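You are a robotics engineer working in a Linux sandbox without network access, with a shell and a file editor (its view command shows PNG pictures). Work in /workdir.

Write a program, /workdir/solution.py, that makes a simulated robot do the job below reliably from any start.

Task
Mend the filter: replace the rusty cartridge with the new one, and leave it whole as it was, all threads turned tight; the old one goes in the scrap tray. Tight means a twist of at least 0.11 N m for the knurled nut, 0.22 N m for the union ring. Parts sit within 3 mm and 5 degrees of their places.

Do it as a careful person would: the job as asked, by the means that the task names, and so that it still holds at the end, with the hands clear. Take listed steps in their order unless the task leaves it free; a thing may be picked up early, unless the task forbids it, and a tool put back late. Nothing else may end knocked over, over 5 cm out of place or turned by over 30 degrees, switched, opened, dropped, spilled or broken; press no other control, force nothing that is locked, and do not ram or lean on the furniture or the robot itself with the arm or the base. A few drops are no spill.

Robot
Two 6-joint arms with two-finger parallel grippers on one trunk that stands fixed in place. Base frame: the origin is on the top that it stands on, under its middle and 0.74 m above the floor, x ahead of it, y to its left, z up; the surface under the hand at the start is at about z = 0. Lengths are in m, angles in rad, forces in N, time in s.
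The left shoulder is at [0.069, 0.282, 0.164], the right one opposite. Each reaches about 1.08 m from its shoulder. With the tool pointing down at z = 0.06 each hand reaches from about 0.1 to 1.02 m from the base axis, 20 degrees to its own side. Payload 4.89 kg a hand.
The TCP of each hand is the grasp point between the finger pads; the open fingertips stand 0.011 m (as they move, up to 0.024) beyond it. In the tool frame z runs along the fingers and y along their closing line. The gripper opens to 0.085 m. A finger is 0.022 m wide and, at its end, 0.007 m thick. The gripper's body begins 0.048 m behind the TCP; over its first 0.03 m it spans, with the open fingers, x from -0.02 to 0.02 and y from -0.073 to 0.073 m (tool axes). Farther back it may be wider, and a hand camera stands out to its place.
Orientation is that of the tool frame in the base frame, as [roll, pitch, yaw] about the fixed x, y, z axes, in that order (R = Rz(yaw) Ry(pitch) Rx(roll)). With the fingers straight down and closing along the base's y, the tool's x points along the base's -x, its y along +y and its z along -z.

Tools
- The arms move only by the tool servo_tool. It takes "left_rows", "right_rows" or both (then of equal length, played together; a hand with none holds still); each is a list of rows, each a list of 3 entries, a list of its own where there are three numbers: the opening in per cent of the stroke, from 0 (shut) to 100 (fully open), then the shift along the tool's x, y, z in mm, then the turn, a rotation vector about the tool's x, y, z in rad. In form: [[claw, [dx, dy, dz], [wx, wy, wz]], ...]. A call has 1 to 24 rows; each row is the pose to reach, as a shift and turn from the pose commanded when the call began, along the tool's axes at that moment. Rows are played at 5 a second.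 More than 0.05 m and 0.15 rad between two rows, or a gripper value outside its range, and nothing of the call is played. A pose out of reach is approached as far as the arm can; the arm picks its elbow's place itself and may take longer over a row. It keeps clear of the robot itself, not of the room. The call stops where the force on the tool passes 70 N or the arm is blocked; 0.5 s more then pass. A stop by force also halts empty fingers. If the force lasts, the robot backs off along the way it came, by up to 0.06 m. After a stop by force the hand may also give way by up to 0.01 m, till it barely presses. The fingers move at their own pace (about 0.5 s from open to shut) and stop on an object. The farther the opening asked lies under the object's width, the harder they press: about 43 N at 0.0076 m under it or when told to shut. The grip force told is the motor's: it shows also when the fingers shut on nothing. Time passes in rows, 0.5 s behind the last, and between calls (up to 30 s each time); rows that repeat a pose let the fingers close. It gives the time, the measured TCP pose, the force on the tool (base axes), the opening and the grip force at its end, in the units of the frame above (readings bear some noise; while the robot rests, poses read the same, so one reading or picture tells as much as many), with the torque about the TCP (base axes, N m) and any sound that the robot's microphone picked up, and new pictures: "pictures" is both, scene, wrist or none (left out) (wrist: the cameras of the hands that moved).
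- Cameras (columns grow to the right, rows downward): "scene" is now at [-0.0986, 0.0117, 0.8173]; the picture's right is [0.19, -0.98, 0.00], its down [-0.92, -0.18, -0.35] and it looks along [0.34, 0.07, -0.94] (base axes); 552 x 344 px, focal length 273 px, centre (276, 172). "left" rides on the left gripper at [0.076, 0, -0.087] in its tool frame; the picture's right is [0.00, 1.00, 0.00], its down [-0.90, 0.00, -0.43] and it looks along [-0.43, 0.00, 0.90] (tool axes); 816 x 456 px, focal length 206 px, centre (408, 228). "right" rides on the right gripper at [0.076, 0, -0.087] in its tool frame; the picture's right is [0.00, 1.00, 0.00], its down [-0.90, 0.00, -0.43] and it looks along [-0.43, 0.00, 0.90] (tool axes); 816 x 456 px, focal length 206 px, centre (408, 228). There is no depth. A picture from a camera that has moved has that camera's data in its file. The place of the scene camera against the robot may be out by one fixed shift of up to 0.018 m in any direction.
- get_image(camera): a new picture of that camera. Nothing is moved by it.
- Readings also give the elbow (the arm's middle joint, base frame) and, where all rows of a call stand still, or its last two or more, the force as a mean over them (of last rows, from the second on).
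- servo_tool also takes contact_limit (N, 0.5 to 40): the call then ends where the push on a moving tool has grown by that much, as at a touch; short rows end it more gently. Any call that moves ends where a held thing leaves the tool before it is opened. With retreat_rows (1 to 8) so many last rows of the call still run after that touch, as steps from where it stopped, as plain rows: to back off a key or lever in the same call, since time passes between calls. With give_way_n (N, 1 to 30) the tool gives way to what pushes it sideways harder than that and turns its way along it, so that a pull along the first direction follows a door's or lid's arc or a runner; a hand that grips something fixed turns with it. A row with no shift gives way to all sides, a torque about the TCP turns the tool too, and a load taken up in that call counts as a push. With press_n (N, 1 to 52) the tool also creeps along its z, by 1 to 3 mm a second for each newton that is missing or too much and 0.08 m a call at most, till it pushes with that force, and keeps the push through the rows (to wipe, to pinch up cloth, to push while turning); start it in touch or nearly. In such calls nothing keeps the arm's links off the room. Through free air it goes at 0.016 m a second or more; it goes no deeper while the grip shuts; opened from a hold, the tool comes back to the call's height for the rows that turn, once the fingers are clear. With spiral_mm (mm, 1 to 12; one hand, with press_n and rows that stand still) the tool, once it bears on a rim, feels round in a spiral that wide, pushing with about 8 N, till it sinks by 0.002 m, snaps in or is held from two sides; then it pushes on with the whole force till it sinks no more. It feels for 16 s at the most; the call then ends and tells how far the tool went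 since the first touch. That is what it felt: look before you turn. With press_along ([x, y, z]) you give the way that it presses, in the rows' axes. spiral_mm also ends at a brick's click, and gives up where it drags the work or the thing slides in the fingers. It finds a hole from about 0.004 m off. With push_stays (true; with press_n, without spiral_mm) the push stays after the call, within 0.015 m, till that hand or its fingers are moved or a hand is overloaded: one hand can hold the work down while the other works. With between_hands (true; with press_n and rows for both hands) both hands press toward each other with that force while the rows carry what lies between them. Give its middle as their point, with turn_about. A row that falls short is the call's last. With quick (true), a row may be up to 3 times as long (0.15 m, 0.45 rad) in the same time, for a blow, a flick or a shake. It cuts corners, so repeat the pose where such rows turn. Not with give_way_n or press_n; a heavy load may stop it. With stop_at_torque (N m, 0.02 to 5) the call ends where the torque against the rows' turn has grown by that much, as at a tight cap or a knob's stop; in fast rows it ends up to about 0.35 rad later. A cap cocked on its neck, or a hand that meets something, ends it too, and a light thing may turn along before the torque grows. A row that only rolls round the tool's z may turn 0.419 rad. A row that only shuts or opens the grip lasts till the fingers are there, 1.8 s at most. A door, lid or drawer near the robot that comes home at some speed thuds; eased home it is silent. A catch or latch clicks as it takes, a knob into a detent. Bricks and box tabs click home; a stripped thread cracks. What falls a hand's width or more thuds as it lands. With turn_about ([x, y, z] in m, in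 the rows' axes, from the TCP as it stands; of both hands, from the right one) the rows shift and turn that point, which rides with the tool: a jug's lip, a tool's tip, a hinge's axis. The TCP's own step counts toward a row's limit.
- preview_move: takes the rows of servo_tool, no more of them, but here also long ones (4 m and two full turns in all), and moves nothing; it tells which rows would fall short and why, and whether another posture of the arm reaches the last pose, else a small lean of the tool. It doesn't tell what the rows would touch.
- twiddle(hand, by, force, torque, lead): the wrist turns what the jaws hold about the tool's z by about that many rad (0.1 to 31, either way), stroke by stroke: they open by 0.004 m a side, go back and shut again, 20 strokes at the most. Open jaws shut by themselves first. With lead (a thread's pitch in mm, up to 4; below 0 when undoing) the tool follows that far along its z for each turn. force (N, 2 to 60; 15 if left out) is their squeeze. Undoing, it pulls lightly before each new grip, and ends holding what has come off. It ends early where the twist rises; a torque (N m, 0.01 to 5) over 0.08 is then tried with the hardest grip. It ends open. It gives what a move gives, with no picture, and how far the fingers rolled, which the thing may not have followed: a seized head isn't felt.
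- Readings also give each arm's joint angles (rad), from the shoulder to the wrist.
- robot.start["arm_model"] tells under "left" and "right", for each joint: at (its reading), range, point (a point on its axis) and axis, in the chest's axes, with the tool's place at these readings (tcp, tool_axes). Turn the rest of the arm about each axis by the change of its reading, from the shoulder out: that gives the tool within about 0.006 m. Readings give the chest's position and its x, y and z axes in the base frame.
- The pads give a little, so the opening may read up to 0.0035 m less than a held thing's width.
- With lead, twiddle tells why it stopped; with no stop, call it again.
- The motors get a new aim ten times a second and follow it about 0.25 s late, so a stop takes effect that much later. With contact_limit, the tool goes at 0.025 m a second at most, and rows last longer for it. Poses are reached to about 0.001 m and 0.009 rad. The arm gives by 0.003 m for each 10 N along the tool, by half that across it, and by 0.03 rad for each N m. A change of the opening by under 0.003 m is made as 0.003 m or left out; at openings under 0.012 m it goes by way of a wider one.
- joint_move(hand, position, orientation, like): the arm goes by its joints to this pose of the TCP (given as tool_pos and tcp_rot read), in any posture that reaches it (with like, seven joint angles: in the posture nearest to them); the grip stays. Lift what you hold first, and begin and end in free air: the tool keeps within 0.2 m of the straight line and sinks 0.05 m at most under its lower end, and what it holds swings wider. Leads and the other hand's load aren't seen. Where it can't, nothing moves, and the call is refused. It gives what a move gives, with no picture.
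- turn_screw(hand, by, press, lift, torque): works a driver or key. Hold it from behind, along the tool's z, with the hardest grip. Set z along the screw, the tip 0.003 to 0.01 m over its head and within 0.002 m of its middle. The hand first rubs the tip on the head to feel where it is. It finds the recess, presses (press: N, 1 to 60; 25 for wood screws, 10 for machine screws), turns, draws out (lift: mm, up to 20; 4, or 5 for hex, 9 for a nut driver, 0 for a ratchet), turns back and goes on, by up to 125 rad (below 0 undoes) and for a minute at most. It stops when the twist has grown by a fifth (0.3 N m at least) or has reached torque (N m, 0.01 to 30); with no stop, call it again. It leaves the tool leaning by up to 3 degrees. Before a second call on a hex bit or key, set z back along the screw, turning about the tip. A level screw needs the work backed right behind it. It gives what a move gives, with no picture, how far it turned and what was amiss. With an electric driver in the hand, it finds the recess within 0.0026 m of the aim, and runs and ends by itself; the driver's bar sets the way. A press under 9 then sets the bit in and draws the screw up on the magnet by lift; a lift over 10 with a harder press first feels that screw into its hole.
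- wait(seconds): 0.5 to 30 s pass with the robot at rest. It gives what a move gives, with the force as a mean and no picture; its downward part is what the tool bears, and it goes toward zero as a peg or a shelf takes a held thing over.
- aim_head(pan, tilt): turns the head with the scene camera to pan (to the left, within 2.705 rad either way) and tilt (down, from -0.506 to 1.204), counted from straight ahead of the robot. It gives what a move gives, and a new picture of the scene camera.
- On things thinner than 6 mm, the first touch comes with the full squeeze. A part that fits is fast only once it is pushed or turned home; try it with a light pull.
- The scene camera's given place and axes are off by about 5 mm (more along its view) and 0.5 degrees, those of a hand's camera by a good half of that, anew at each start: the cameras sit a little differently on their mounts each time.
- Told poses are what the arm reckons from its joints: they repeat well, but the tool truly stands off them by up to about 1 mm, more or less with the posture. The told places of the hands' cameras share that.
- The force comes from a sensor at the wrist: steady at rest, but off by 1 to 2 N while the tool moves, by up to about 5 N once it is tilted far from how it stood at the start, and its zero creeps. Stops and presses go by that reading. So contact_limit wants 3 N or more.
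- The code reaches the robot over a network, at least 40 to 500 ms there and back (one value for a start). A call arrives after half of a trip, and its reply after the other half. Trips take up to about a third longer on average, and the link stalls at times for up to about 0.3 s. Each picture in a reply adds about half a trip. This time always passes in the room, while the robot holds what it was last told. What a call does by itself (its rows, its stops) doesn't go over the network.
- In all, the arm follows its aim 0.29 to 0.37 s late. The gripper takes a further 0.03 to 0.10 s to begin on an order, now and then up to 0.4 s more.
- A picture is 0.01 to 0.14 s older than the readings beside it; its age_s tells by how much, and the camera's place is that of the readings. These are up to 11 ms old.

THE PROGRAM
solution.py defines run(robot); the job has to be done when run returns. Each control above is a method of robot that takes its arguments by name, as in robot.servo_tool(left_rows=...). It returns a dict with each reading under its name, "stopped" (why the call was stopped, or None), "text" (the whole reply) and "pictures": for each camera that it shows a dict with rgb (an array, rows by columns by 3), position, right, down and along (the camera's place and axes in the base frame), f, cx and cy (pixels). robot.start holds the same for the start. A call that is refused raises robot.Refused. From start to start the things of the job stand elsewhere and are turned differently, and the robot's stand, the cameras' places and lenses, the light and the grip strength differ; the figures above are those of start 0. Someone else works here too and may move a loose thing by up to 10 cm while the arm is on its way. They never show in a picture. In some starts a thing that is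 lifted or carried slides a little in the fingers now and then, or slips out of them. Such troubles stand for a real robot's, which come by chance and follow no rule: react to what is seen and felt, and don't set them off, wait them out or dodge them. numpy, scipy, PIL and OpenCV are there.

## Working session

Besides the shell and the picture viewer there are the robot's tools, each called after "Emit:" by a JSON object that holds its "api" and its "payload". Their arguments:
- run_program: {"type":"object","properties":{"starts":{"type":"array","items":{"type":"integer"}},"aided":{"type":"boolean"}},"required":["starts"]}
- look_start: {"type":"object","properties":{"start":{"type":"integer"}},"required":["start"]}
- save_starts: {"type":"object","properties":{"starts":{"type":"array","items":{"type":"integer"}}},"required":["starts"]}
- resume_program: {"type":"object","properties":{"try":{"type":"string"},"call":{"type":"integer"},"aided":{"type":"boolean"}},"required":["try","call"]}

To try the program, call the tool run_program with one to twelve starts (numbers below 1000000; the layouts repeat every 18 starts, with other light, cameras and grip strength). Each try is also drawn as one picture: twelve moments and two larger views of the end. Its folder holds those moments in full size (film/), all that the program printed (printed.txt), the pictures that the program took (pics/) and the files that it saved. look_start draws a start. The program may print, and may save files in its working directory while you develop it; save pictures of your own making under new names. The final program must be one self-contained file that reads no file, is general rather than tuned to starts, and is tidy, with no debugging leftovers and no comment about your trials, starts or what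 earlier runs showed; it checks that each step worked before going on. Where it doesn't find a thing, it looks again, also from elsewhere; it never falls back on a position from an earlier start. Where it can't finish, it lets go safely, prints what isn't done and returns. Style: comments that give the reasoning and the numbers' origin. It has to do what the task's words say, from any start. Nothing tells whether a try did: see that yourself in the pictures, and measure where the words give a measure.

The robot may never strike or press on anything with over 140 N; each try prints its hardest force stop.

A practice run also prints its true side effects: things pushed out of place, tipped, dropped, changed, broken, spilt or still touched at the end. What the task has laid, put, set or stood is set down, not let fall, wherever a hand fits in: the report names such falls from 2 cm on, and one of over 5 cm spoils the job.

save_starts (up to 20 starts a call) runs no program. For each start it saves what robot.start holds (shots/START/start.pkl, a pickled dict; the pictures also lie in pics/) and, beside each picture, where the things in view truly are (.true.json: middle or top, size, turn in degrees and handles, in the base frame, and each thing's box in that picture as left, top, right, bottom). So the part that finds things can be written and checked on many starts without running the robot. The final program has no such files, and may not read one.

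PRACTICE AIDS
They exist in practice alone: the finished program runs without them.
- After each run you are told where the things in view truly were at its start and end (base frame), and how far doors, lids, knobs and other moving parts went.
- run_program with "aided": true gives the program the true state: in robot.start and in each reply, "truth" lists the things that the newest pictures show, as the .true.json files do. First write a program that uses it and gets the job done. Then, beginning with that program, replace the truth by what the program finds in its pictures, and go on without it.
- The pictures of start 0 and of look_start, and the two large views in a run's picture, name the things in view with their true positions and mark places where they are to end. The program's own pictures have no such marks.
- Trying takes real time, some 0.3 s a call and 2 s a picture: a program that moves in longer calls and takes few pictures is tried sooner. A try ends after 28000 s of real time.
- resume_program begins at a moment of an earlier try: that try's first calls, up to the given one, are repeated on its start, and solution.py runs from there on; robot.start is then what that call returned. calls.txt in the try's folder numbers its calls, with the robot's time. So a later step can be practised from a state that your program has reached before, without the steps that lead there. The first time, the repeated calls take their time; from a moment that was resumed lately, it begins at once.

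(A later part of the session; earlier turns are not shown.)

View /workdir/m0.png

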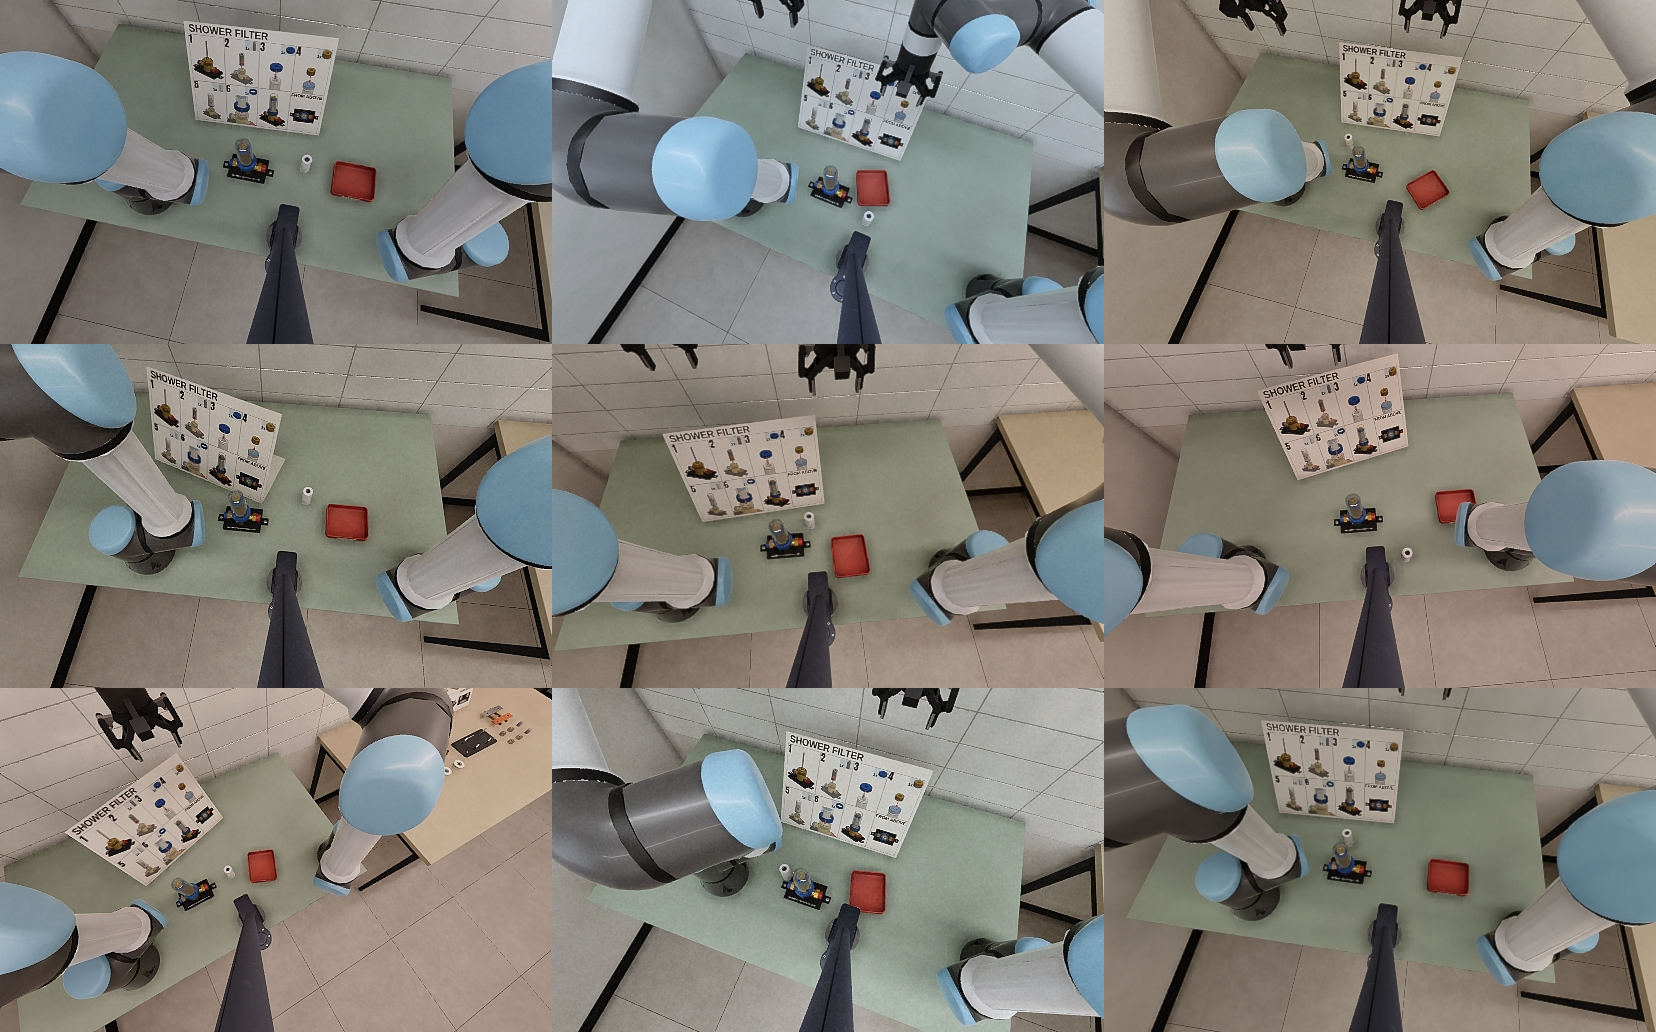

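View /workdir/m1.png

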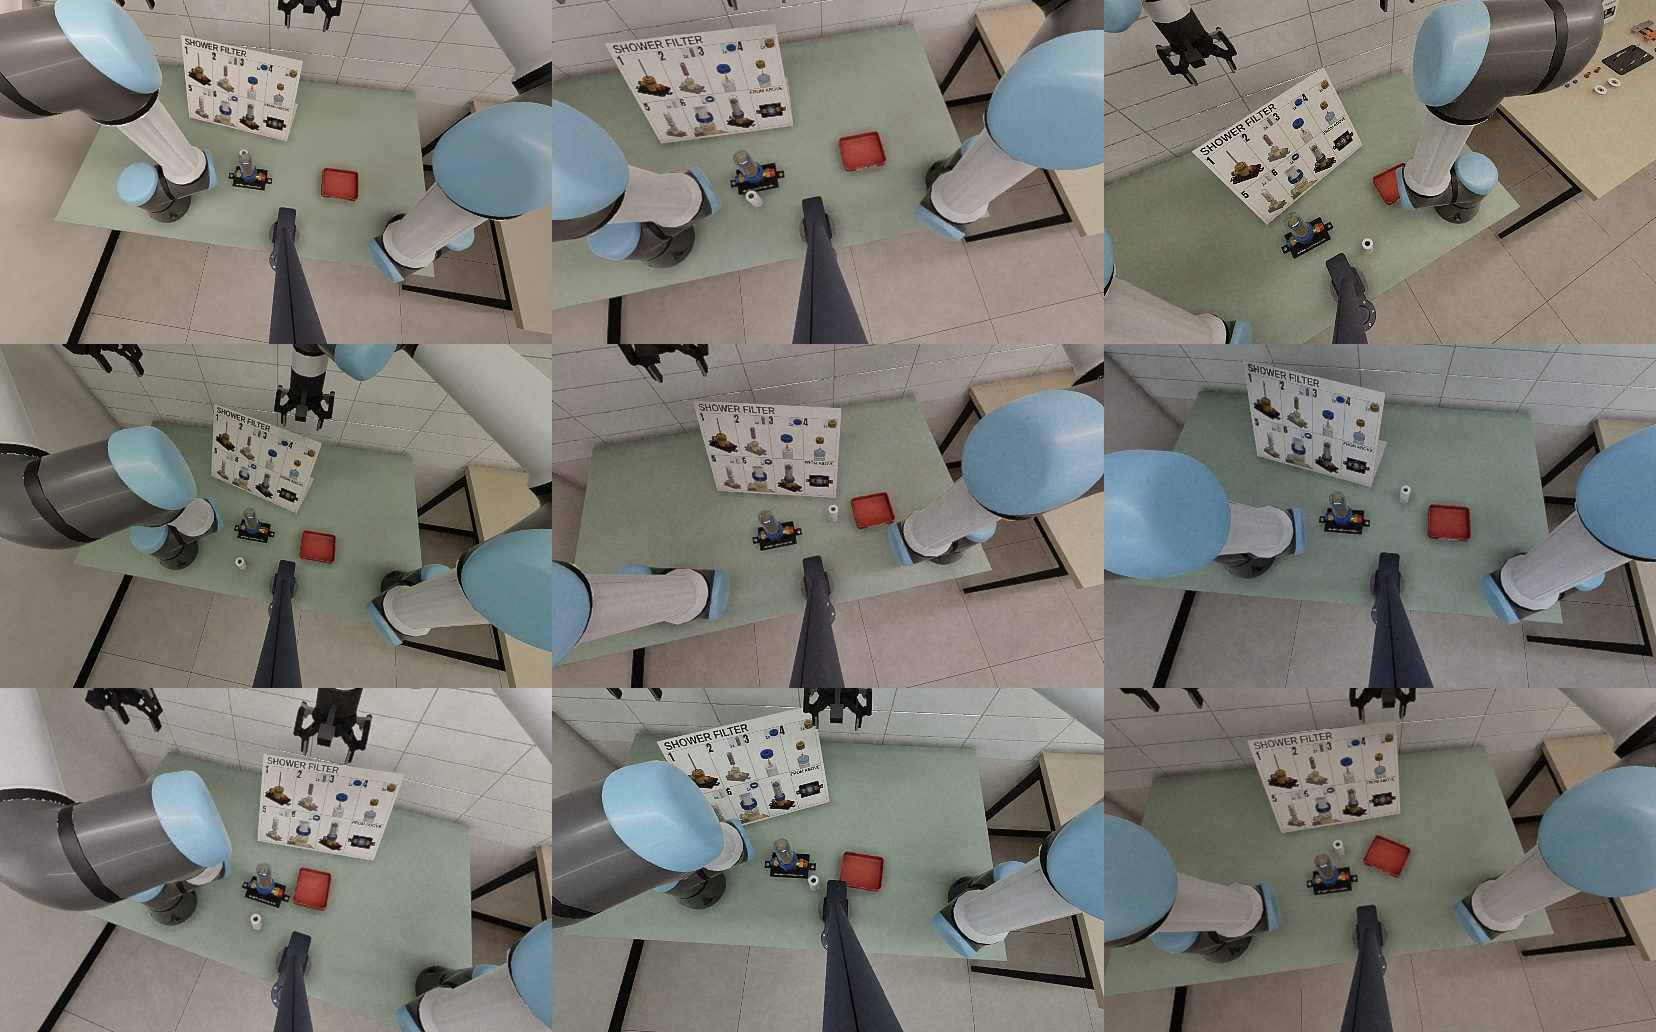

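```bash
mkdir -p /workdir/dev; cd /workdir; cat > dev/base.py <<'EOF'
import numpy as np, cv2, pickle
from scipy.spatial.transform import Rotation as Rot

def down(yaw=0.0):
    return Rot.from_euler('z', yaw).as_matrix() @ np.diag([-1.0, 1.0, -1.0])

def lookrot(yaw, pitch):
    # pitch >0: fingers lean forward (away from the camera side)
    return down(yaw) @ Rot.from_euler('y', -pitch).as_matrix()

class Arm:
    def __init__(s, robot, name):
        s.robot, s.name = robot, name
        s.read(robot.start); s.sync(); s.claw = min(100, s.width/0.085*100)
    def read(s, r):
        s.last = r
        n = s.name
        s.pos = np.array(r[n+'_tool_pos']); s.rot = Rot.from_euler('xyz', r[n+'_tcp_rot']).as_matrix()
        s.force = np.array(r[n+'_contact_force']); s.torque = np.array(r[n+'_ft_torque'])
        s.width = r[n+'_grip_width']; s.q = np.array(r[n+'_joint angles'])
    def sync(s):
        s.p, s.R = s.pos.copy(), s.rot.copy()
    def rows(s, poses):
        return [[float(c), list(map(float, 1000*s.R.T@(p-s.p))), list(map(float, Rot.from_matrix(s.R.T@R).as_rotvec()))] for c,p,R in poses]
    def play(s, poses, **kw):
        r = s.robot.servo_tool(**{s.name+'_rows': s.rows(poses)}, **kw)
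        s.read(r); s.claw = poses[-1][0]
        if r['stopped']:
            print('STOPPED', r['stopped']); s.sync()
        else:
            s.p, s.R = np.array(poses[-1][1],float), poses[-1][2]
        return r
    def go(s, p=None, R=None, claw=None, step=0.04, turn=0.13, hold=0, **kw):
        p = s.p.copy() if p is None else np.array(p, float); R = s.R if R is None else R
        claw = s.claw if claw is None else claw
        w = Rot.from_matrix(s.R.T@R).as_rotvec()
        n = max(1, int(np.ceil(max(np.linalg.norm(p-s.p)/step, np.linalg.norm(w)/turn))))
        poses = [(claw, s.p+(p-s.p)*k/n, s.R@Rot.from_rotvec(w*k/n).as_matrix()) for k in range(1,n+1)]
        poses += [poses[-1]]*hold
        pics = kw.pop('pictures', 'none')
        while poses:
            part, poses = poses[:20], poses[20:]
            r = s.play(part, pictures=pics if not poses else 'none', **kw)
            if r['stopped']: break
        return r
    def say(s, tag=''):
        print(tag, s.name, 't', s.last['time'], 'pos', s.pos.round(4), 'err', (1000*(s.pos-s.p)).round(1), 'roterr', Rot.from_matrix(s.rot@s.R.T).as_rotvec().round(3), 'F', s.force, 'T', s.torque, 'w', s.width, s.last[s.name+'_grip_force'], 'q', s.q)
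EOF
cat > dev/e1.py <<'EOF'
def run(robot):
    a = Arm(robot,'right'); b = Arm(robot,'left')
    r=a.go([0.30,0.0,0.36], down(0), pictures='both', hold=2); a.say(); print(r['text'])
    r=a.go([0.30,0.15,0.33], lookrot(0,0.5), pictures='both', hold=2); a.say()
    r=a.go([0.33,0.15,0.26], lookrot(0,0.6), pictures='both', hold=2); a.say()
    r=a.go([0.33,0.06,0.22], lookrot(0,0.7), pictures='both', hold=2); a.say()
    r=a.go([0.27,0.10,0.30], down(0), pictures='both', hold=2); a.say()
    r=a.go([0.19,0.15,0.25], down(0), pictures='both', hold=2); a.say()
    r=a.go([0.19,0.15,0.21], down(np.pi/2), pictures='both', hold=2); a.say()
    r=a.go([0.19,0.07,0.21], down(np.pi/2), pictures='both', hold=2); a.say()
    r=a.go([0.19,0.07,0.12], lookrot(np.pi/2,0.5), pictures='both', hold=2); a.say()
    r=a.go([0.19,0.07,0.3], down(np.pi/2), pictures='both', hold=2); a.say()
    r=a.go([0.19,0.0,0.3], down(np.pi), pictures='both', hold=2); a.say()
EOF
cat dev/base.py dev/e1.py > solution.py
```

```text
(no output)
```

Emit:
{"api": "run_program", "payload": {"starts": [0], "aided": true}}

```text
start 0: the program ran to its end; ended at 31 s after 11 calls; force stops 0; side effects: none; picture: runs/002_start0/film.png
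truly, at the start (base frame, m): new cartridge middle [0.227, -0.025, 0.038], turned -11.0 degrees; end disc middle [0.19, 0.15, 0.15], turned -90.0 degrees; filter bowl middle [0.19, 0.15, 0.122], turned -90.0 degrees; knurled nut middle [0.19, 0.15, 0.161], turned -90.0 degrees; union ring middle [0.19, 0.15, 0.065], turned -90.0 degrees; rusty cartridge middle [0.19, 0.15, 0.109], turned -90.0 degrees; scrap tray top [0.21, -0.18, 0.004], turned -90.0 degrees; leaflet middle [0.436, 0.163, 0.133], turned -87.0 degrees
truly, at the end (base frame, m): new cartridge middle [0.227, -0.025, 0.038], turned -11.0 degrees; end disc middle [0.19, 0.15, 0.15], turned -90.0 degrees; filter bowl middle [0.19, 0.15, 0.122], turned -90.0 degrees; knurled nut middle [0.19, 0.15, 0.161], turned -90.0 degrees; union ring middle [0.19, 0.15, 0.065], turned -90.0 degrees; rusty cartridge middle [0.19, 0.15, 0.109], turned -90.0 degrees; scrap tray top [0.21, -0.18, 0.004], turned -90.0 degrees; scrap tray middle [0.21, -0.18, 0.013], turned -90.0 degrees; leaflet middle [0.436, 0.163, 0.133], turned -87.0 degrees
.063]
left_elbow: [-0.0192, 0.408, 0.5811]
right_tool_pos: [0.2998, -0.0005, 0.3603]
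right_tcp_rot: [-3.142, 0.002, 3.141]
right_contact_force: [0.4, -0.6, 0.7]
right_mean force: [-0.16, -0.54, 0.32]
right_ft_torque: [0.1, 0.06, 0.0]
right_grip_width: 0.0851
right_grip_force: 0.1
right_joint angles: [0.77, -0.066, 0.0, 1.6, 1.536, 1.571, 0.771]
right_elbow: [0.0349, -0.4341, 0.5881]
right joints allow a turn about the tool's z of: [2.269, -3.84]
chest position: [-0.0001, -0.0, 0.164]
chest axes: [[1.0, 0.0, 0.0], [0.0, 1.0, 0.0], [0.0, 0.0, 1.0]]
head pan, tilt: [0.188, 1.213]
 right t 5.1 pos [0.2992 0.1494 0.3305] err [-0.8 -0.6  0.5] roterr [-0.     0.003  0.001] F [ 0.  -0.6  0.2] T [0.09 0.   0.06] w 0.0851 0.1 q [1.124 0.195 0.    1.532 1.958 2.016 1.07 ]
 right t 7.2 pos [0.3291 0.1493 0.2605] err [-0.9 -0.7  0.5] roterr [0.003 0.003 0.003] F [0.1 0.1 0.4] T [-0.01  0.07  0.02] w 0.0851 0.0 q [1.11  0.257 0.    1.689 2.244 2.096 1.026]
 right t 9.4 pos [0.3302 0.0598 0.2203] err [ 0.2 -0.2  0.3] roterr [ 0.     0.002 -0.001] F [-0.7  0.6 -0.5] T [-0.05 -0.11 -0.04] w 0.0851 0.2 q [1.061 0.133 0.    2.026 2.546 2.166 0.942]
 right t 12.3 pos [0.2701 0.0996 0.3008] err [ 0.1 -0.4  0.8] roterr [ 0.001 -0.    -0.002] F [ 0.1 -0.6 -0.1] T [0.1 0.  0. ] w 0.0851 0.1 q [0.946 0.129 0.    1.55  1.679 1.571 0.946]
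 right t 14.5 pos [0.1892 0.1495 0.2504] err [-0.8 -0.5  0.4] roterr [ 0.001 -0.    -0.002] F [ 0.7 -1.3  0.6] T [0.21 0.07 0.01] w 0.0851 0.1 q [1.115 0.204 0.    1.592 1.796 1.571 1.117]
 right t 18.8 pos [0.1895 0.1494 0.2101] err [-0.5 -0.6  0.1] roterr [-0.003  0.     0.002] F [ 0.4 -1.2  0.8] T [0.17 0.04 0.03] w 0.0851 0.0 q [ 1.115  0.232  0.     1.663  1.892  1.573 -0.457]
 right t 20.9 pos [0.1891 0.0691 0.2104] err [-0.9 -0.9  0.4] roterr [0.002 0.002 0.002] F [ 0.3 -0.7 -0.4] T [0.11 0.04 0.  ] w 0.0851 0.0 q [ 1.044  0.047  0.     1.878  1.925  1.569 -0.529]
 right t 23.3 pos [0.1897 0.0692 0.1201] err [-0.3 -0.8  0.1] roterr [0.001 0.001 0.003] F [-0.6 -1.1  0.6] T [ 0.1  -0.08 -0.01] w 0.0851 0.0 q [ 0.89   0.051  0.     2.372  2.824  1.264 -0.621]
 right t 26.0 pos [0.1894 0.0695 0.3006] err [-0.6 -0.5  0.6] roterr [ 0.     0.002 -0.   ] F [ 0.2 -0.6  0.5] T [0.12 0.01 0.  ] w 0.0851 0.1 q [ 1.044 -0.002  0.     1.691  1.688  1.569 -0.527]
 right t 30.2 pos [ 0.1897 -0.0006  0.3001] err [-0.3 -0.6  0.1] roterr [0.002 0.004 0.002] F [ 0.1 -0.5  0.5] T [0.09 0.05 0.  ] w 0.0851 0.0 q [ 0.958 -0.169  0.     1.843  1.674  1.567 -2.185]
```

```bash
cd /workdir; ls -R runs/002_start0 | head -90; cat runs/002_start0/calls.txt
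```

```text
runs/002_start0:
calls.txt
film
film.png
pics
printed.txt
solution.py

runs/002_start0/film:
00_0s.png
01_3s.png
02_5s.png
03_7s.png
04_9s.png
05_12s.png
06_19s.png
07_21s.png
08_23s.png
09_26s.png
10_30s.png
11_31s.png

runs/002_start0/pics:
000_left.json
000_left.png
000_right.json
000_right.png
000_scene.json
000_scene.png
001_right.json
001_right.png
001_scene.json
001_scene.png
002_right.json
002_right.png
002_scene.json
002_scene.png
003_right.json
003_right.png
003_scene.json
003_scene.png
004_right.json
004_right.png
004_scene.json
004_scene.png
005_right.json
005_right.png
005_scene.json
005_scene.png
006_right.json
006_right.png
006_scene.json
006_scene.png
007_right.json
007_right.png
007_scene.json
007_scene.png
008_right.json
008_right.png
008_scene.json
008_scene.png
009_right.json
009_right.png
009_scene.json
009_scene.png
010_right.json
010_right.png
010_scene.json
010_scene.png
011_right.json
011_right.png
011_scene.json
011_scene.png
1 2.6 s servo_tool
2 5.1 s servo_tool
3 7.2 s servo_tool
4 9.4 s servo_tool
5 12.3 s servo_tool
6 14.5 s servo_tool
7 18.8 s servo_tool
8 20.9 s servo_tool
9 23.3 s servo_tool
10 26.0 s servo_tool
11 30.2 s servo_tool
```

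View /workdir/runs/002_start0/film.png

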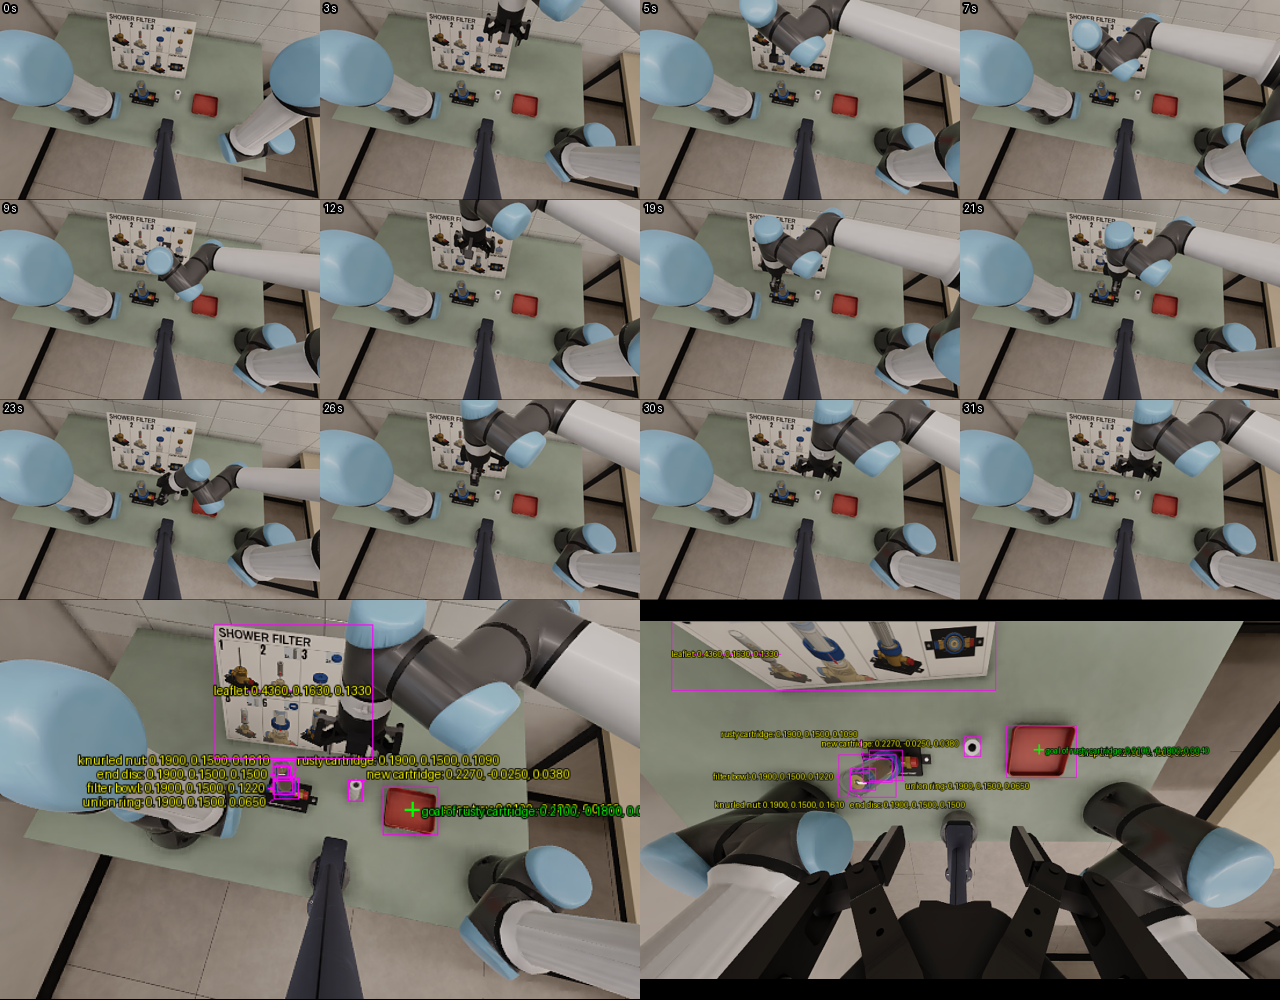

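```bash
cd /workdir; cat > dev/mont.py <<'EOF'
import sys
from PIL import Image, ImageDraw
# mont.py out cols scale [crop=x0,y0,x1,y1] files...
out, cols, sc = sys.argv[1], int(sys.argv[2]), float(sys.argv[3]); fs = sys.argv[4:]
crop=None; rot=False
while '=' in fs[0]:
    k,v=fs[0].split('='); fs=fs[1:]
    if k=='crop': crop=tuple(map(int,v.split(',')))
    if k=='rot': rot=True
ims=[]
for f in fs:
    im=Image.open(f).convert('RGB')
    if crop: im=im.crop(crop)
    if rot: im=im.rotate(180)
    im=im.resize((int(im.width*sc),int(im.height*sc)),Image.LANCZOS)
    ImageDraw.Draw(im).text((2,2),'/'.join(f.split('/')[-3:]).replace('pics/',''),fill=(255,255,0)); ims.append(im)
w=max(i.width for i in ims); h=max(i.height for i in ims)
W=Image.new('RGB',(w*cols,h*((len(ims)+cols-1)//cols)))
for i,im in enumerate(ims): W.paste(im,((i%cols)*w,(i//cols)*h))
W.save(out)
EOF
P=runs/002_start0/pics; python3 dev/mont.py v1.png 1 2.2 crop=108,60,708,400 rot=1 $P/003_right.png; python3 dev/mont.py v2.png 2 1 $P/00[5-9]_right.png $P/010_right.png
```

```text
(no output)
```

View /workdir/v1.png

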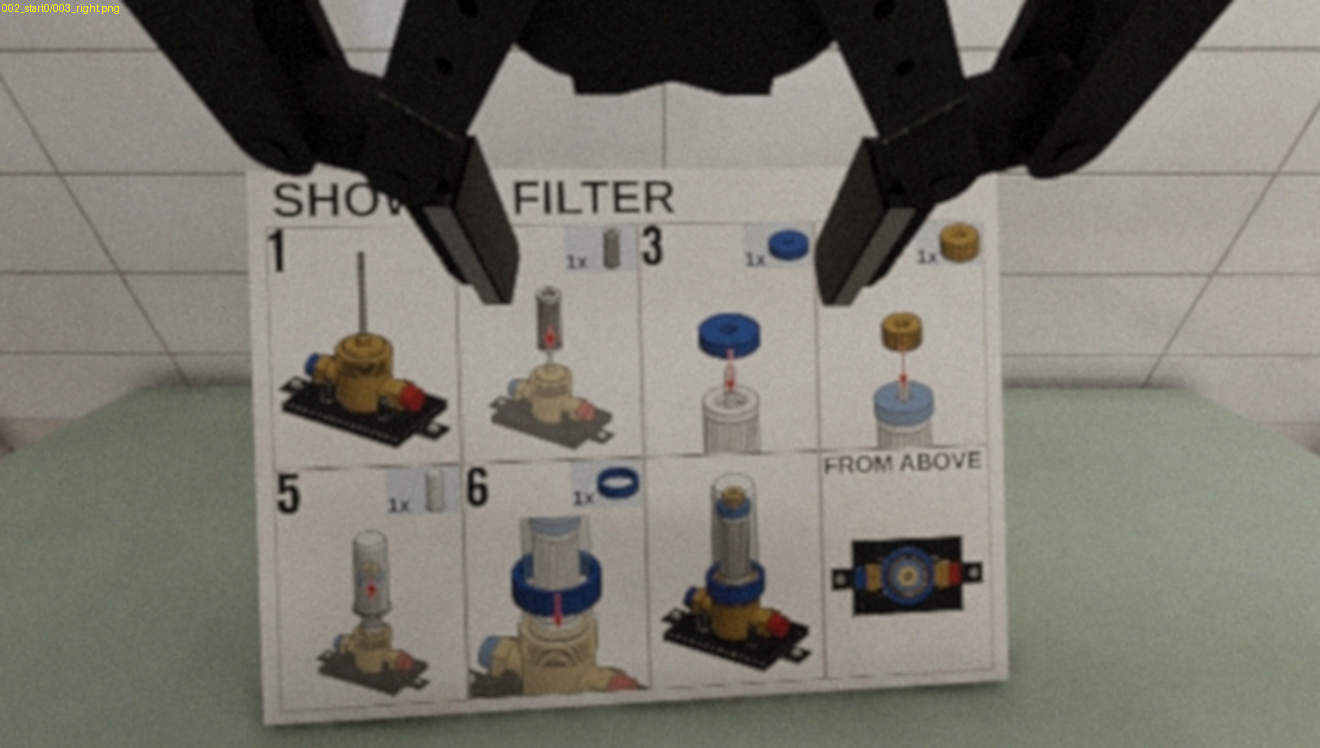

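View /workdir/v2.png

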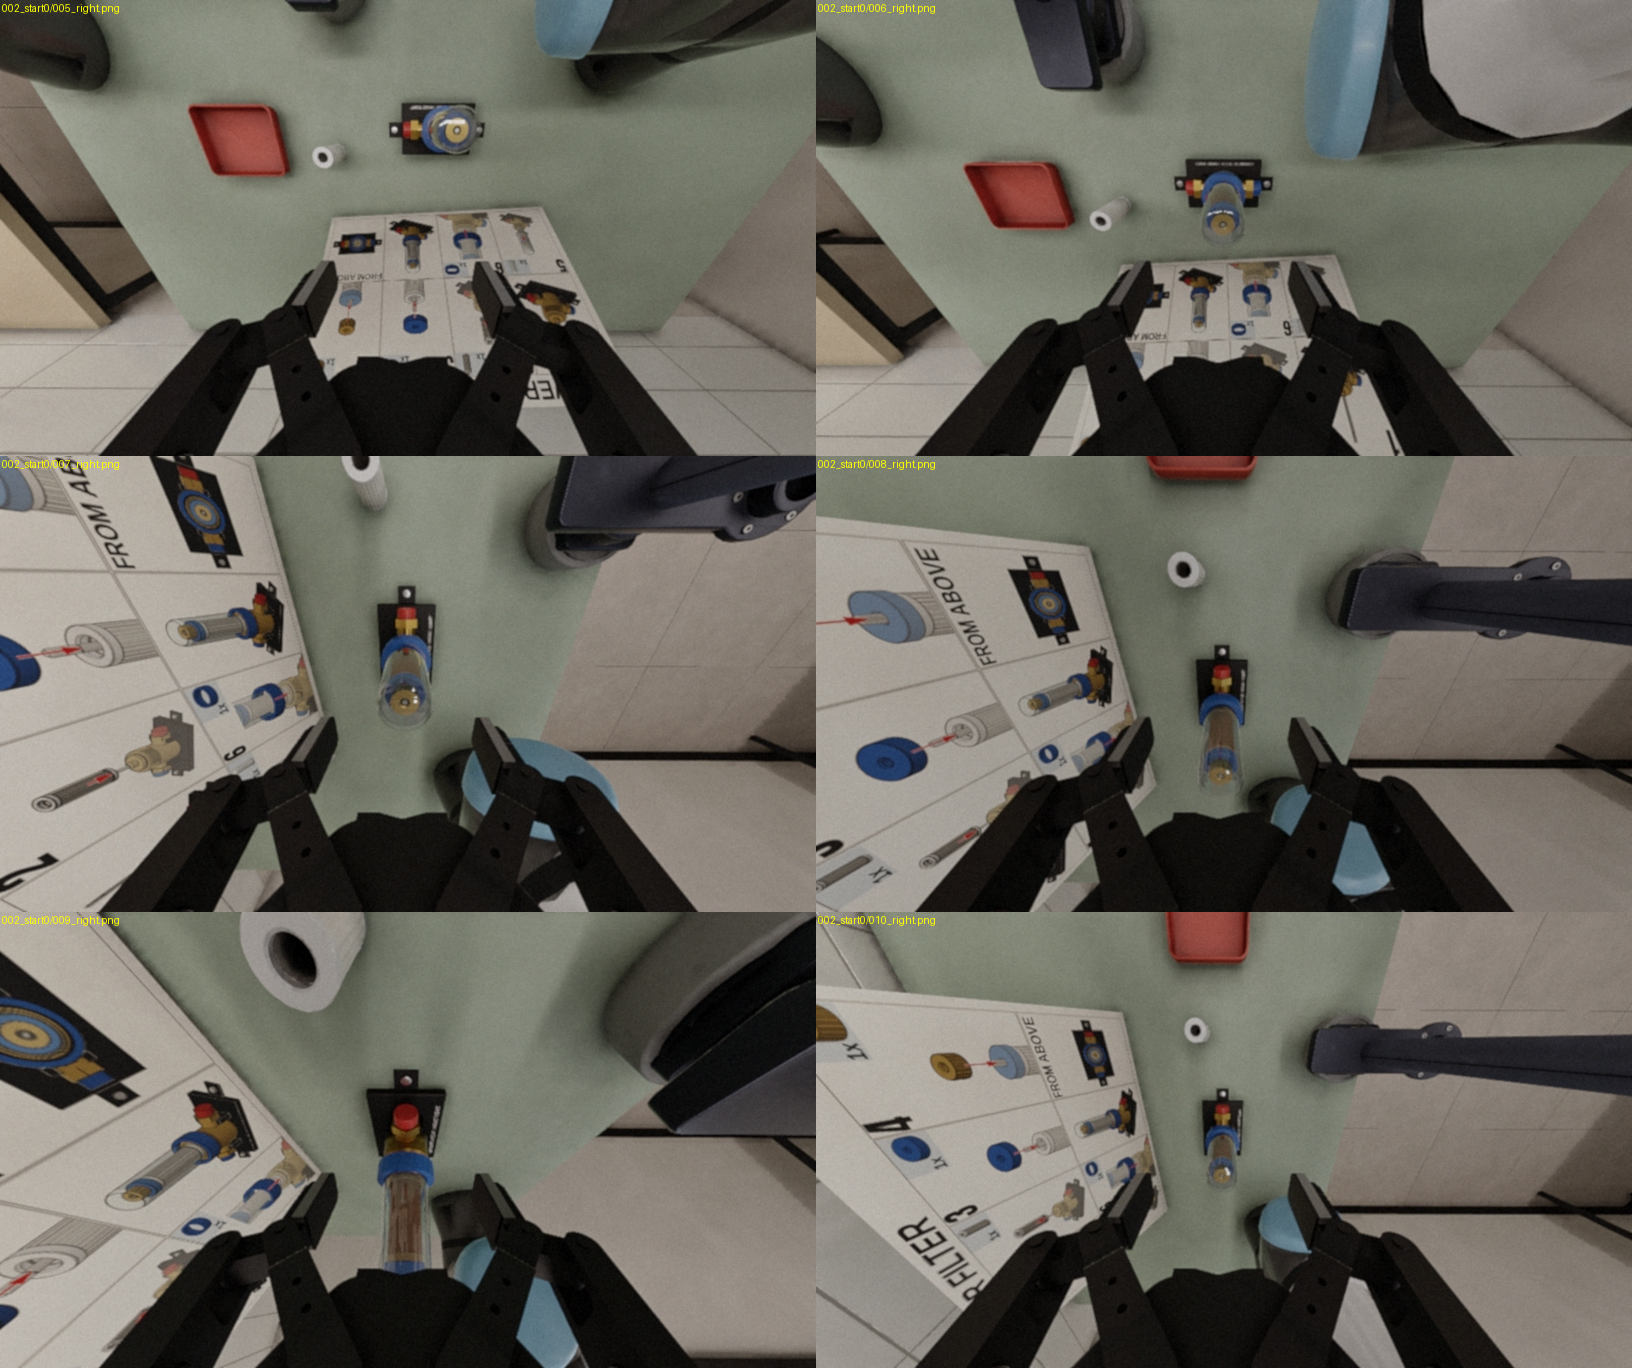

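```bash
cd /workdir; cat > dev/e2.py <<'EOF'
def truth(r):
    return {t['name']+('_top' if 'top' in t else ''): t for t in r.get('truth',[])}
def show(r, names=('union ring','filter bowl')):
    t=truth(r)
    print('   ', [(n,t[n]['centre'],t[n]['yaw'],t[n]['tilt']) for n in names if n in t], [l for l in r['text'].split('\n') if not l.startswith(('left_','right_','chest','head','time','right joints'))])
TH=np.radians(50)
def side(c, phi, z, back=0.0):
    R=lookrot(phi,TH)
    p=np.array([c[0],c[1],z])-R@np.array([-0.003,0,0.010])-back*np.array([np.cos(phi),np.sin(phi),0])
    return p,R
def arc(a,c,p0,p1,z0,z1,claw,step=0.1,hold=0,**kw):
    n=int(np.ceil(abs(p1-p0)/step))
    poses=[(claw,*side(c,p0+(p1-p0)*k/n,z0+(z1-z0)*k/n)) for k in range(1,n+1)]
    return a.play(poses+[poses[-1]]*hold,**kw)
def run(robot):
    a = Arm(robot,'right'); b = Arm(robot,'left')
    print(robot.start.keys())
    c=np.array([0.19,0.15])
    b.go([0.40,0.45,0.40], down(-np.pi/2))
    a.go([0.22,0.0,0.36], down(0))
    phi=np.radians(75)
    p,R=side(c,phi,0.22,0.04)
    r=a.go(p,R,pictures='both',hold=2); a.say()
    b.go([0.30,0.22,0.25], lookrot(-np.pi/2-0.3,0.3))
    robot.get_image(camera='left')
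    b.go([0.40,0.45,0.40], down(-np.pi/2))
    p,R=side(c,phi,0.10,0.0)
    r=a.go(*side(c,phi,0.13,0.02),pictures='both',hold=2); a.say()
    r=a.go(*side(c,phi,0.067),step=0.01,contact_limit=8,pictures='both',hold=3); a.say(); show(r)
    r=a.go(claw=60,hold=4,pictures='both'); a.say(); show(r)
    for k in range(8):
        r=arc(a,c,phi,phi+0.1,0.067,0.067,60,step=0.05,hold=3,pictures='wrist'); phi+=0.1; a.say(); show(r)
    r=a.go(claw=100,hold=4,pictures='both'); a.say(); show(r)
EOF
cat dev/base.py dev/e2.py > solution.py
```

```text
(no output)
```

Emit:
{"api": "run_program", "payload": {"starts": [8], "aided": true}}

```text
start 8: the program ran to its end; ended at 39 s after 18 calls; force stops 0; side effects: none; picture: runs/003_start8/film.png
truly, at the start (base frame, m): new cartridge middle [0.292, 0.163, 0.038], turned 134.0 degrees; end disc middle [0.19, 0.15, 0.15], turned -90.0 degrees; filter bowl middle [0.19, 0.15, 0.122], turned -90.0 degrees; knurled nut middle [0.19, 0.15, 0.161], turned -90.0 degrees; union ring middle [0.19, 0.15, 0.065], turned -90.0 degrees; rusty cartridge middle [0.19, 0.15, 0.109], turned -90.0 degrees; scrap tray top [0.21, -0.18, 0.004], turned -90.0 degrees; leaflet middle [0.48, 0.231, 0.133], turned -88.0 degrees
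truly, at the end (base frame, m): new cartridge middle [0.292, 0.163, 0.038], turned 134.0 degrees; end disc middle [0.19, 0.15, 0.15], turned -90.0 degrees; filter bowl middle [0.19, 0.15, 0.122], turned -90.0 degrees; knurled nut middle [0.19, 0.15, 0.161], turned -90.0 degrees; union ring middle [0.19, 0.15, 0.065], turned -45.0 degrees; rusty cartridge middle [0.19, 0.15, 0.109], turned -90.0 degrees; scrap tray top [0.21, -0.18, 0.004], turned -90.0 degrees; leaflet middle [0.48, 0.231, 0.133], turned -88.0 degrees; scrap tray middle [0.21, -0.18, 0.013], turned -90.0 degrees
', [0.19, 0.15, 0.065], -85.0, 0), ('filter bowl', [0.19, 0.15, 0.122], -90.0, 0)] []
 right t 25.3 pos [0.1893 0.14   0.071 ] err [-0.1 -0.4 -0.1] roterr [ 0.005 -0.003 -0.002] F [-2.  -0.9 -0.9] T [ 0.16 -0.17 -0.35] w 0.0589 32.0 q [ 0.918  0.504  0.     2.398  3.69   1.131 -0.405]
    [('union ring', [0.19, 0.15, 0.065], -79.0, 0), ('filter bowl', [0.19, 0.15, 0.122], -90.0, 0)] []
 right t 27.2 pos [0.1904 0.1398 0.0712] err [ 0.  -0.6  0.1] roterr [ 0.006 -0.003 -0.006] F [-1.   2.   0.5] T [ 0.19 -0.05 -0.46] w 0.0589 32.4 q [ 0.878  0.494  0.     2.393  3.623  1.035 -0.518]
    [('union ring', [0.19, 0.15, 0.065], -74.0, 0), ('filter bowl', [0.19, 0.15, 0.122], -90.0, 0)] []
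 right t 29.1 pos [0.1913 0.14   0.0714] err [-0.  -0.5  0.3] roterr [ 0.006 -0.002 -0.001] F [-3.2  0.6 -0.8] T [ 0.21 -0.31 -0.45] w 0.0589 32.0 q [ 0.84   0.48   0.     2.379  3.522  0.944 -0.648]
    [('union ring', [0.19, 0.15, 0.065], -68.0, 0), ('filter bowl', [0.19, 0.15, 0.122], -90.0, 0)] []
 right t 31.0 pos [0.1923 0.1401 0.0713] err [ 0.  -0.6  0.2] roterr [ 0.006 -0.002 -0.002] F [-0.7 -3.5 -0.9] T [-0.05  0.07 -0.43] w 0.0589 31.6 q [ 0.81   0.464  0.     2.361  3.405  0.869 -0.782]
    [('union ring', [0.19, 0.15, 0.065], -62.0, 0), ('filter bowl', [0.19, 0.15, 0.122], -90.0, 0)] []
 right t 32.9 pos [0.1934 0.1405 0.0714] err [ 0.2 -0.5  0.3] roterr [0.005 0.001 0.001] F [-4.   1.9 -0.8] T [ 0.36 -0.18 -0.42] w 0.0589 32.0 q [ 0.785  0.449  0.     2.335  3.264  0.805 -0.927]
    [('union ring', [0.19, 0.15, 0.065], -56.0, 0), ('filter bowl', [0.19, 0.15, 0.122], -90.0, 0)] []
 right t 34.6 pos [0.1944 0.1408 0.0714] err [ 0.3 -0.5  0.3] roterr [ 0.006  0.    -0.006] F [-1.3 -2.2 -1.4] T [ 0.05 -0.09 -0.47] w 0.0589 32.6 q [ 0.77   0.435  0.     2.306  3.121  0.759 -1.068]
    [('union ring', [0.19, 0.15, 0.065], -51.0, 0), ('filter bowl', [0.19, 0.15, 0.122], -90.0, 0)] []
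 right t 36.5 pos [0.1953 0.1413 0.0713] err [ 0.4 -0.5  0.2] roterr [0.005 0.002 0.003] F [-2.9  1.1 -2. ] T [ 0.42  0.15 -0.34] w 0.0589 32.1 q [ 0.756  0.419  0.     2.264  2.936  0.721 -1.241]
    [('union ring', [0.19, 0.15, 0.065], -45.0, 0), ('filter bowl', [0.19, 0.15, 0.122], -90.0, 0)] []
 right t 38.5 pos [0.1953 0.1413 0.0713] err [ 0.4 -0.5  0.2] roterr [0.005 0.002 0.001] F [-2.9 -0.3 -1.4] T [ 0.17 -0.1  -0.37] w 0.0849 0.0 q [ 0.756  0.419  0.     2.264  2.936  0.721 -1.241]
    [('union ring', [0.19, 0.15, 0.065], -45.0, 0), ('filter bowl', [0.19, 0.15, 0.122], -90.0, 0)] []
```

```bash
cd /workdir; cat runs/003_start8/printed.txt | cut -c1-260; ls runs/003_start8/pics/*.png; P=runs/003_start8/pics
```

```text
dict_keys(['stopped', 'text', 'time', 'left_tool_pos', 'left_tcp_rot', 'left_contact_force', 'left_ft_torque', 'left_grip_width', 'left_grip_force', 'left_joint angles', 'left_elbow', 'right_tool_pos', 'right_tcp_rot', 'right_contact_force', 'right_ft_torque',
 right t 8.8 pos [0.1771 0.1024 0.224 ] err [-0.1  0.3 -0.1] roterr [ 0.003 -0.003  0.001] F [-2.  -0.4 -0.6] T [ 0.09 -0.09 -0.36] w 0.0853 0.1 q [ 0.979 -0.03   0.     2.414  3.232  1.321 -0.218]
 right t 15.3 pos [0.1827 0.1217 0.134 ] err [ 0.4  0.3 -0.1] roterr [ 0.003 -0.003  0.001] F [-1.9 -1.3 -0.7] T [ 0.17 -0.07 -0.32] w 0.0853 0.0 q [ 0.998  0.284  0.     2.438  3.574  1.335 -0.204]
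 right t 19.3 pos [0.1877 0.1406 0.0707] err [ 0.2 -0.1 -0.4] roterr [ 0.003 -0.003  0.001] F [-2.  -1.   0.7] T [ 0.03 -0.05 -0.33] w 0.0853 0.1 q [ 1.014  0.522  0.     2.393  3.77   1.347 -0.194]
    [('union ring', [0.19, 0.15, 0.065], -90.0, 0), ('filter bowl', [0.19, 0.15, 0.122], -90.0, 0)] []
 right t 21.4 pos [0.1874 0.1403 0.0711] err [-0.1 -0.4 -0. ] roterr [ 0.003 -0.003  0.001] F [-1.6  1.4  0.1] T [ 0.47  0.07 -0.21] w 0.0589 32.0 q [ 1.014  0.522  0.     2.395  3.77   1.346 -0.194]
    [('union ring', [0.19, 0.15, 0.065], -90.0, 0), ('filter bowl', [0.19, 0.15, 0.122], -90.0, 0)] []
 right t 23.4 pos [0.1886 0.1401 0.0712] err [ 0.1 -0.4  0.1] roterr [ 0.006 -0.003 -0.   ] F [-2.1  0.6 -0.4] T [ 0.52 -0.19 -0.44] w 0.0589 32.0 q [ 0.963  0.515  0.     2.4    3.744  1.234 -0.297]
    [('union ring', [0.19, 0.15, 0.065], -85.0, 0), ('filter bowl', [0.19, 0.15, 0.122], -90.0, 0)] []
 right t 25.3 pos [0.1893 0.14   0.071 ] err [-0.1 -0.4 -0.1] roterr [ 0.005 -0.003 -0.002] F [-2.  -0.9 -0.9] T [ 0.16 -0.17 -0.35] w 0.0589 32.0 q [ 0.918  0.504  0.     2.398  3.69   1.131 -0.405]
    [('union ring', [0.19, 0.15, 0.065], -79.0, 0), ('filter bowl', [0.19, 0.15, 0.122], -90.0, 0)] []
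 right t 27.2 pos [0.1904 0.1398 0.0712] err [ 0.  -0.6  0.1] roterr [ 0.006 -0.003 -0.006] F [-1.   2.   0.5] T [ 0.19 -0.05 -0.46] w 0.0589 32.4 q [ 0.878  0.494  0.     2.393  3.623  1.035 -0.518]
    [('union ring', [0.19, 0.15, 0.065], -74.0, 0), ('filter bowl', [0.19, 0.15, 0.122], -90.0, 0)] []
 right t 29.1 pos [0.1913 0.14   0.0714] err [-0.  -0.5  0.3] roterr [ 0.006 -0.002 -0.001] F [-3.2  0.6 -0.8] T [ 0.21 -0.31 -0.45] w 0.0589 32.0 q [ 0.84   0.48   0.     2.379  3.522  0.944 -0.648]
    [('union ring', [0.19, 0.15, 0.065], -68.0, 0), ('filter bowl', [0.19, 0.15, 0.122], -90.0, 0)] []
 right t 31.0 pos [0.1923 0.1401 0.0713] err [ 0.  -0.6  0.2] roterr [ 0.006 -0.002 -0.002] F [-0.7 -3.5 -0.9] T [-0.05  0.07 -0.43] w 0.0589 31.6 q [ 0.81   0.464  0.     2.361  3.405  0.869 -0.782]
    [('union ring', [0.19, 0.15, 0.065], -62.0, 0), ('filter bowl', [0.19, 0.15, 0.122], -90.0, 0)] []
 right t 32.9 pos [0.1934 0.1405 0.0714] err [ 0.2 -0.5  0.3] roterr [0.005 0.001 0.001] F [-4.   1.9 -0.8] T [ 0.36 -0.18 -0.42] w 0.0589 32.0 q [ 0.785  0.449  0.     2.335  3.264  0.805 -0.927]
    [('union ring', [0.19, 0.15, 0.065], -56.0, 0), ('filter bowl', [0.19, 0.15, 0.122], -90.0, 0)] []
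 right t 34.6 pos [0.1944 0.1408 0.0714] err [ 0.3 -0.5  0.3] roterr [ 0.006  0.    -0.006] F [-1.3 -2.2 -1.4] T [ 0.05 -0.09 -0.47] w 0.0589 32.6 q [ 0.77   0.435  0.     2.306  3.121  0.759 -1.068]
    [('union ring', [0.19, 0.15, 0.065], -51.0, 0), ('filter bowl', [0.19, 0.15, 0.122], -90.0, 0)] []
 right t 36.5 pos [0.1953 0.1413 0.0713] err [ 0.4 -0.5  0.2] roterr [0.005 0.002 0.003] F [-2.9  1.1 -2. ] T [ 0.42  0.15 -0.34] w 0.0589 32.1 q [ 0.756  0.419  0.     2.264  2.936  0.721 -1.241]
    [('union ring', [0.19, 0.15, 0.065], -45.0, 0), ('filter bowl', [0.19, 0.15, 0.122], -90.0, 0)] []
 right t 38.5 pos [0.1953 0.1413 0.0713] err [ 0.4 -0.5  0.2] roterr [0.005 0.002 0.001] F [-2.9 -0.3 -1.4] T [ 0.17 -0.1  -0.37] w 0.0849 0.0 q [ 0.756  0.419  0.     2.264  2.936  0.721 -1.241]
    [('union ring', [0.19, 0.15, 0.065], -45.0, 0), ('filter bowl', [0.19, 0.15, 0.122], -90.0, 0)] []
runs/003_start8/pics/000_left.png
runs/003_start8/pics/000_right.png
runs/003_start8/pics/000_scene.png
runs/003_start8/pics/004_right.png
runs/003_start8/pics/004_scene.png
runs/003_start8/pics/006_left.png
runs/003_start8/pics/008_right.png
runs/003_start8/pics/008_scene.png
runs/003_start8/pics/009_right.png
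runs/003_start8/pics/009_scene.png
runs/003_start8/pics/010_right.png
runs/003_start8/pics/010_scene.png
runs/003_start8/pics/011_right.png
runs/003_start8/pics/012_right.png
runs/003_start8/pics/013_right.png
runs/003_start8/pics/015_right.png
runs/003_start8/pics/016_right.png
runs/003_start8/pics/017_right.png
runs/003_start8/pics/019_right.png
runs/003_start8/pics/020_right.png
runs/003_start8/pics/021_right.png
runs/003_start8/pics/021_scene.png
```

View /workdir/runs/003_start8/film.png

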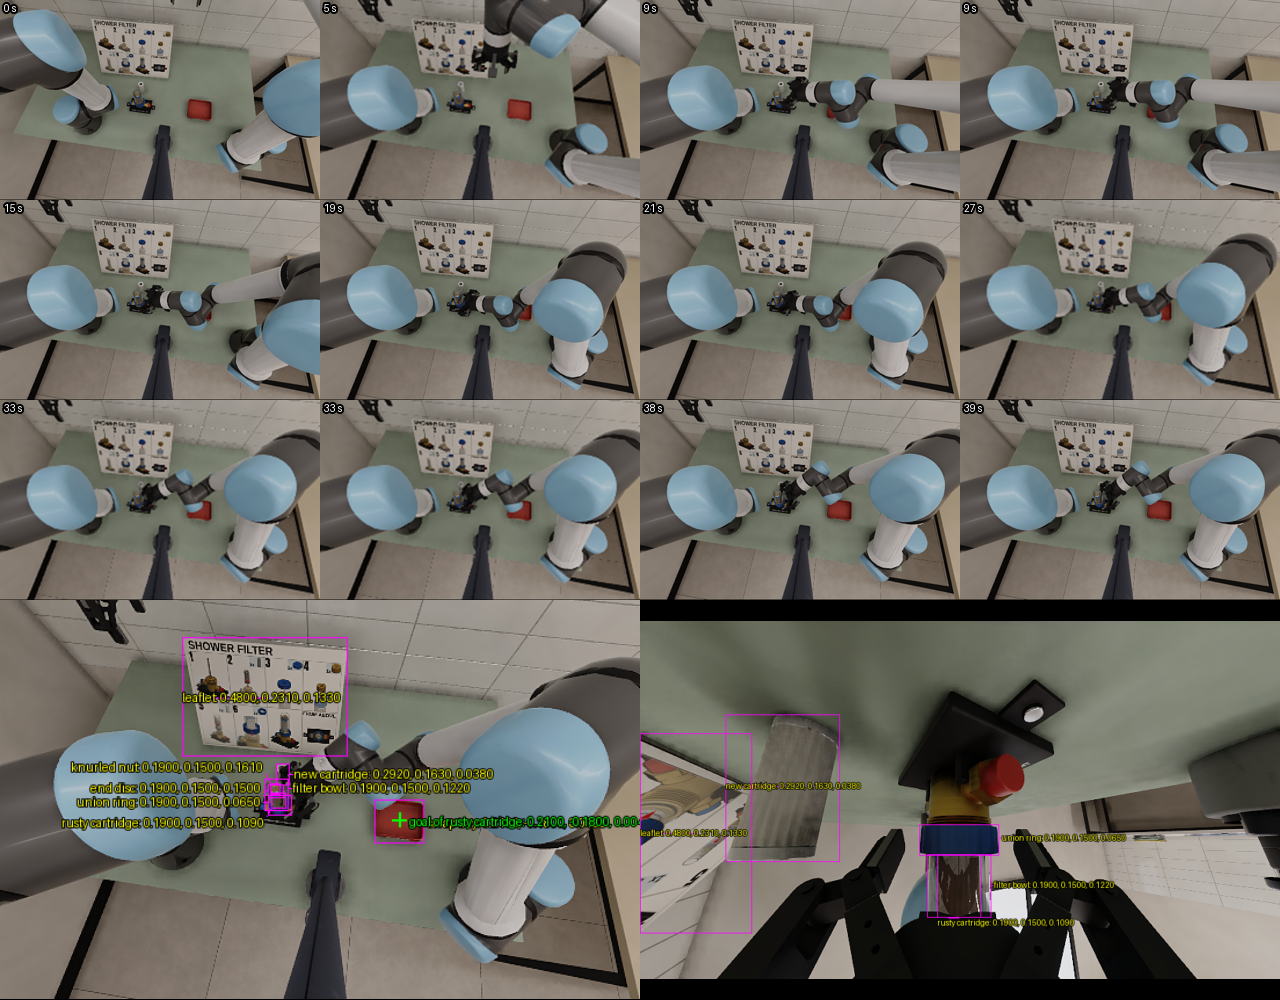

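```bash
cd /workdir; P=runs/003_start8/pics; python3 dev/mont.py v2.png 2 1 rot=1 $P/006_left.png $P/008_right.png $P/009_right.png $P/010_right.png
```

```text
(no output)
```

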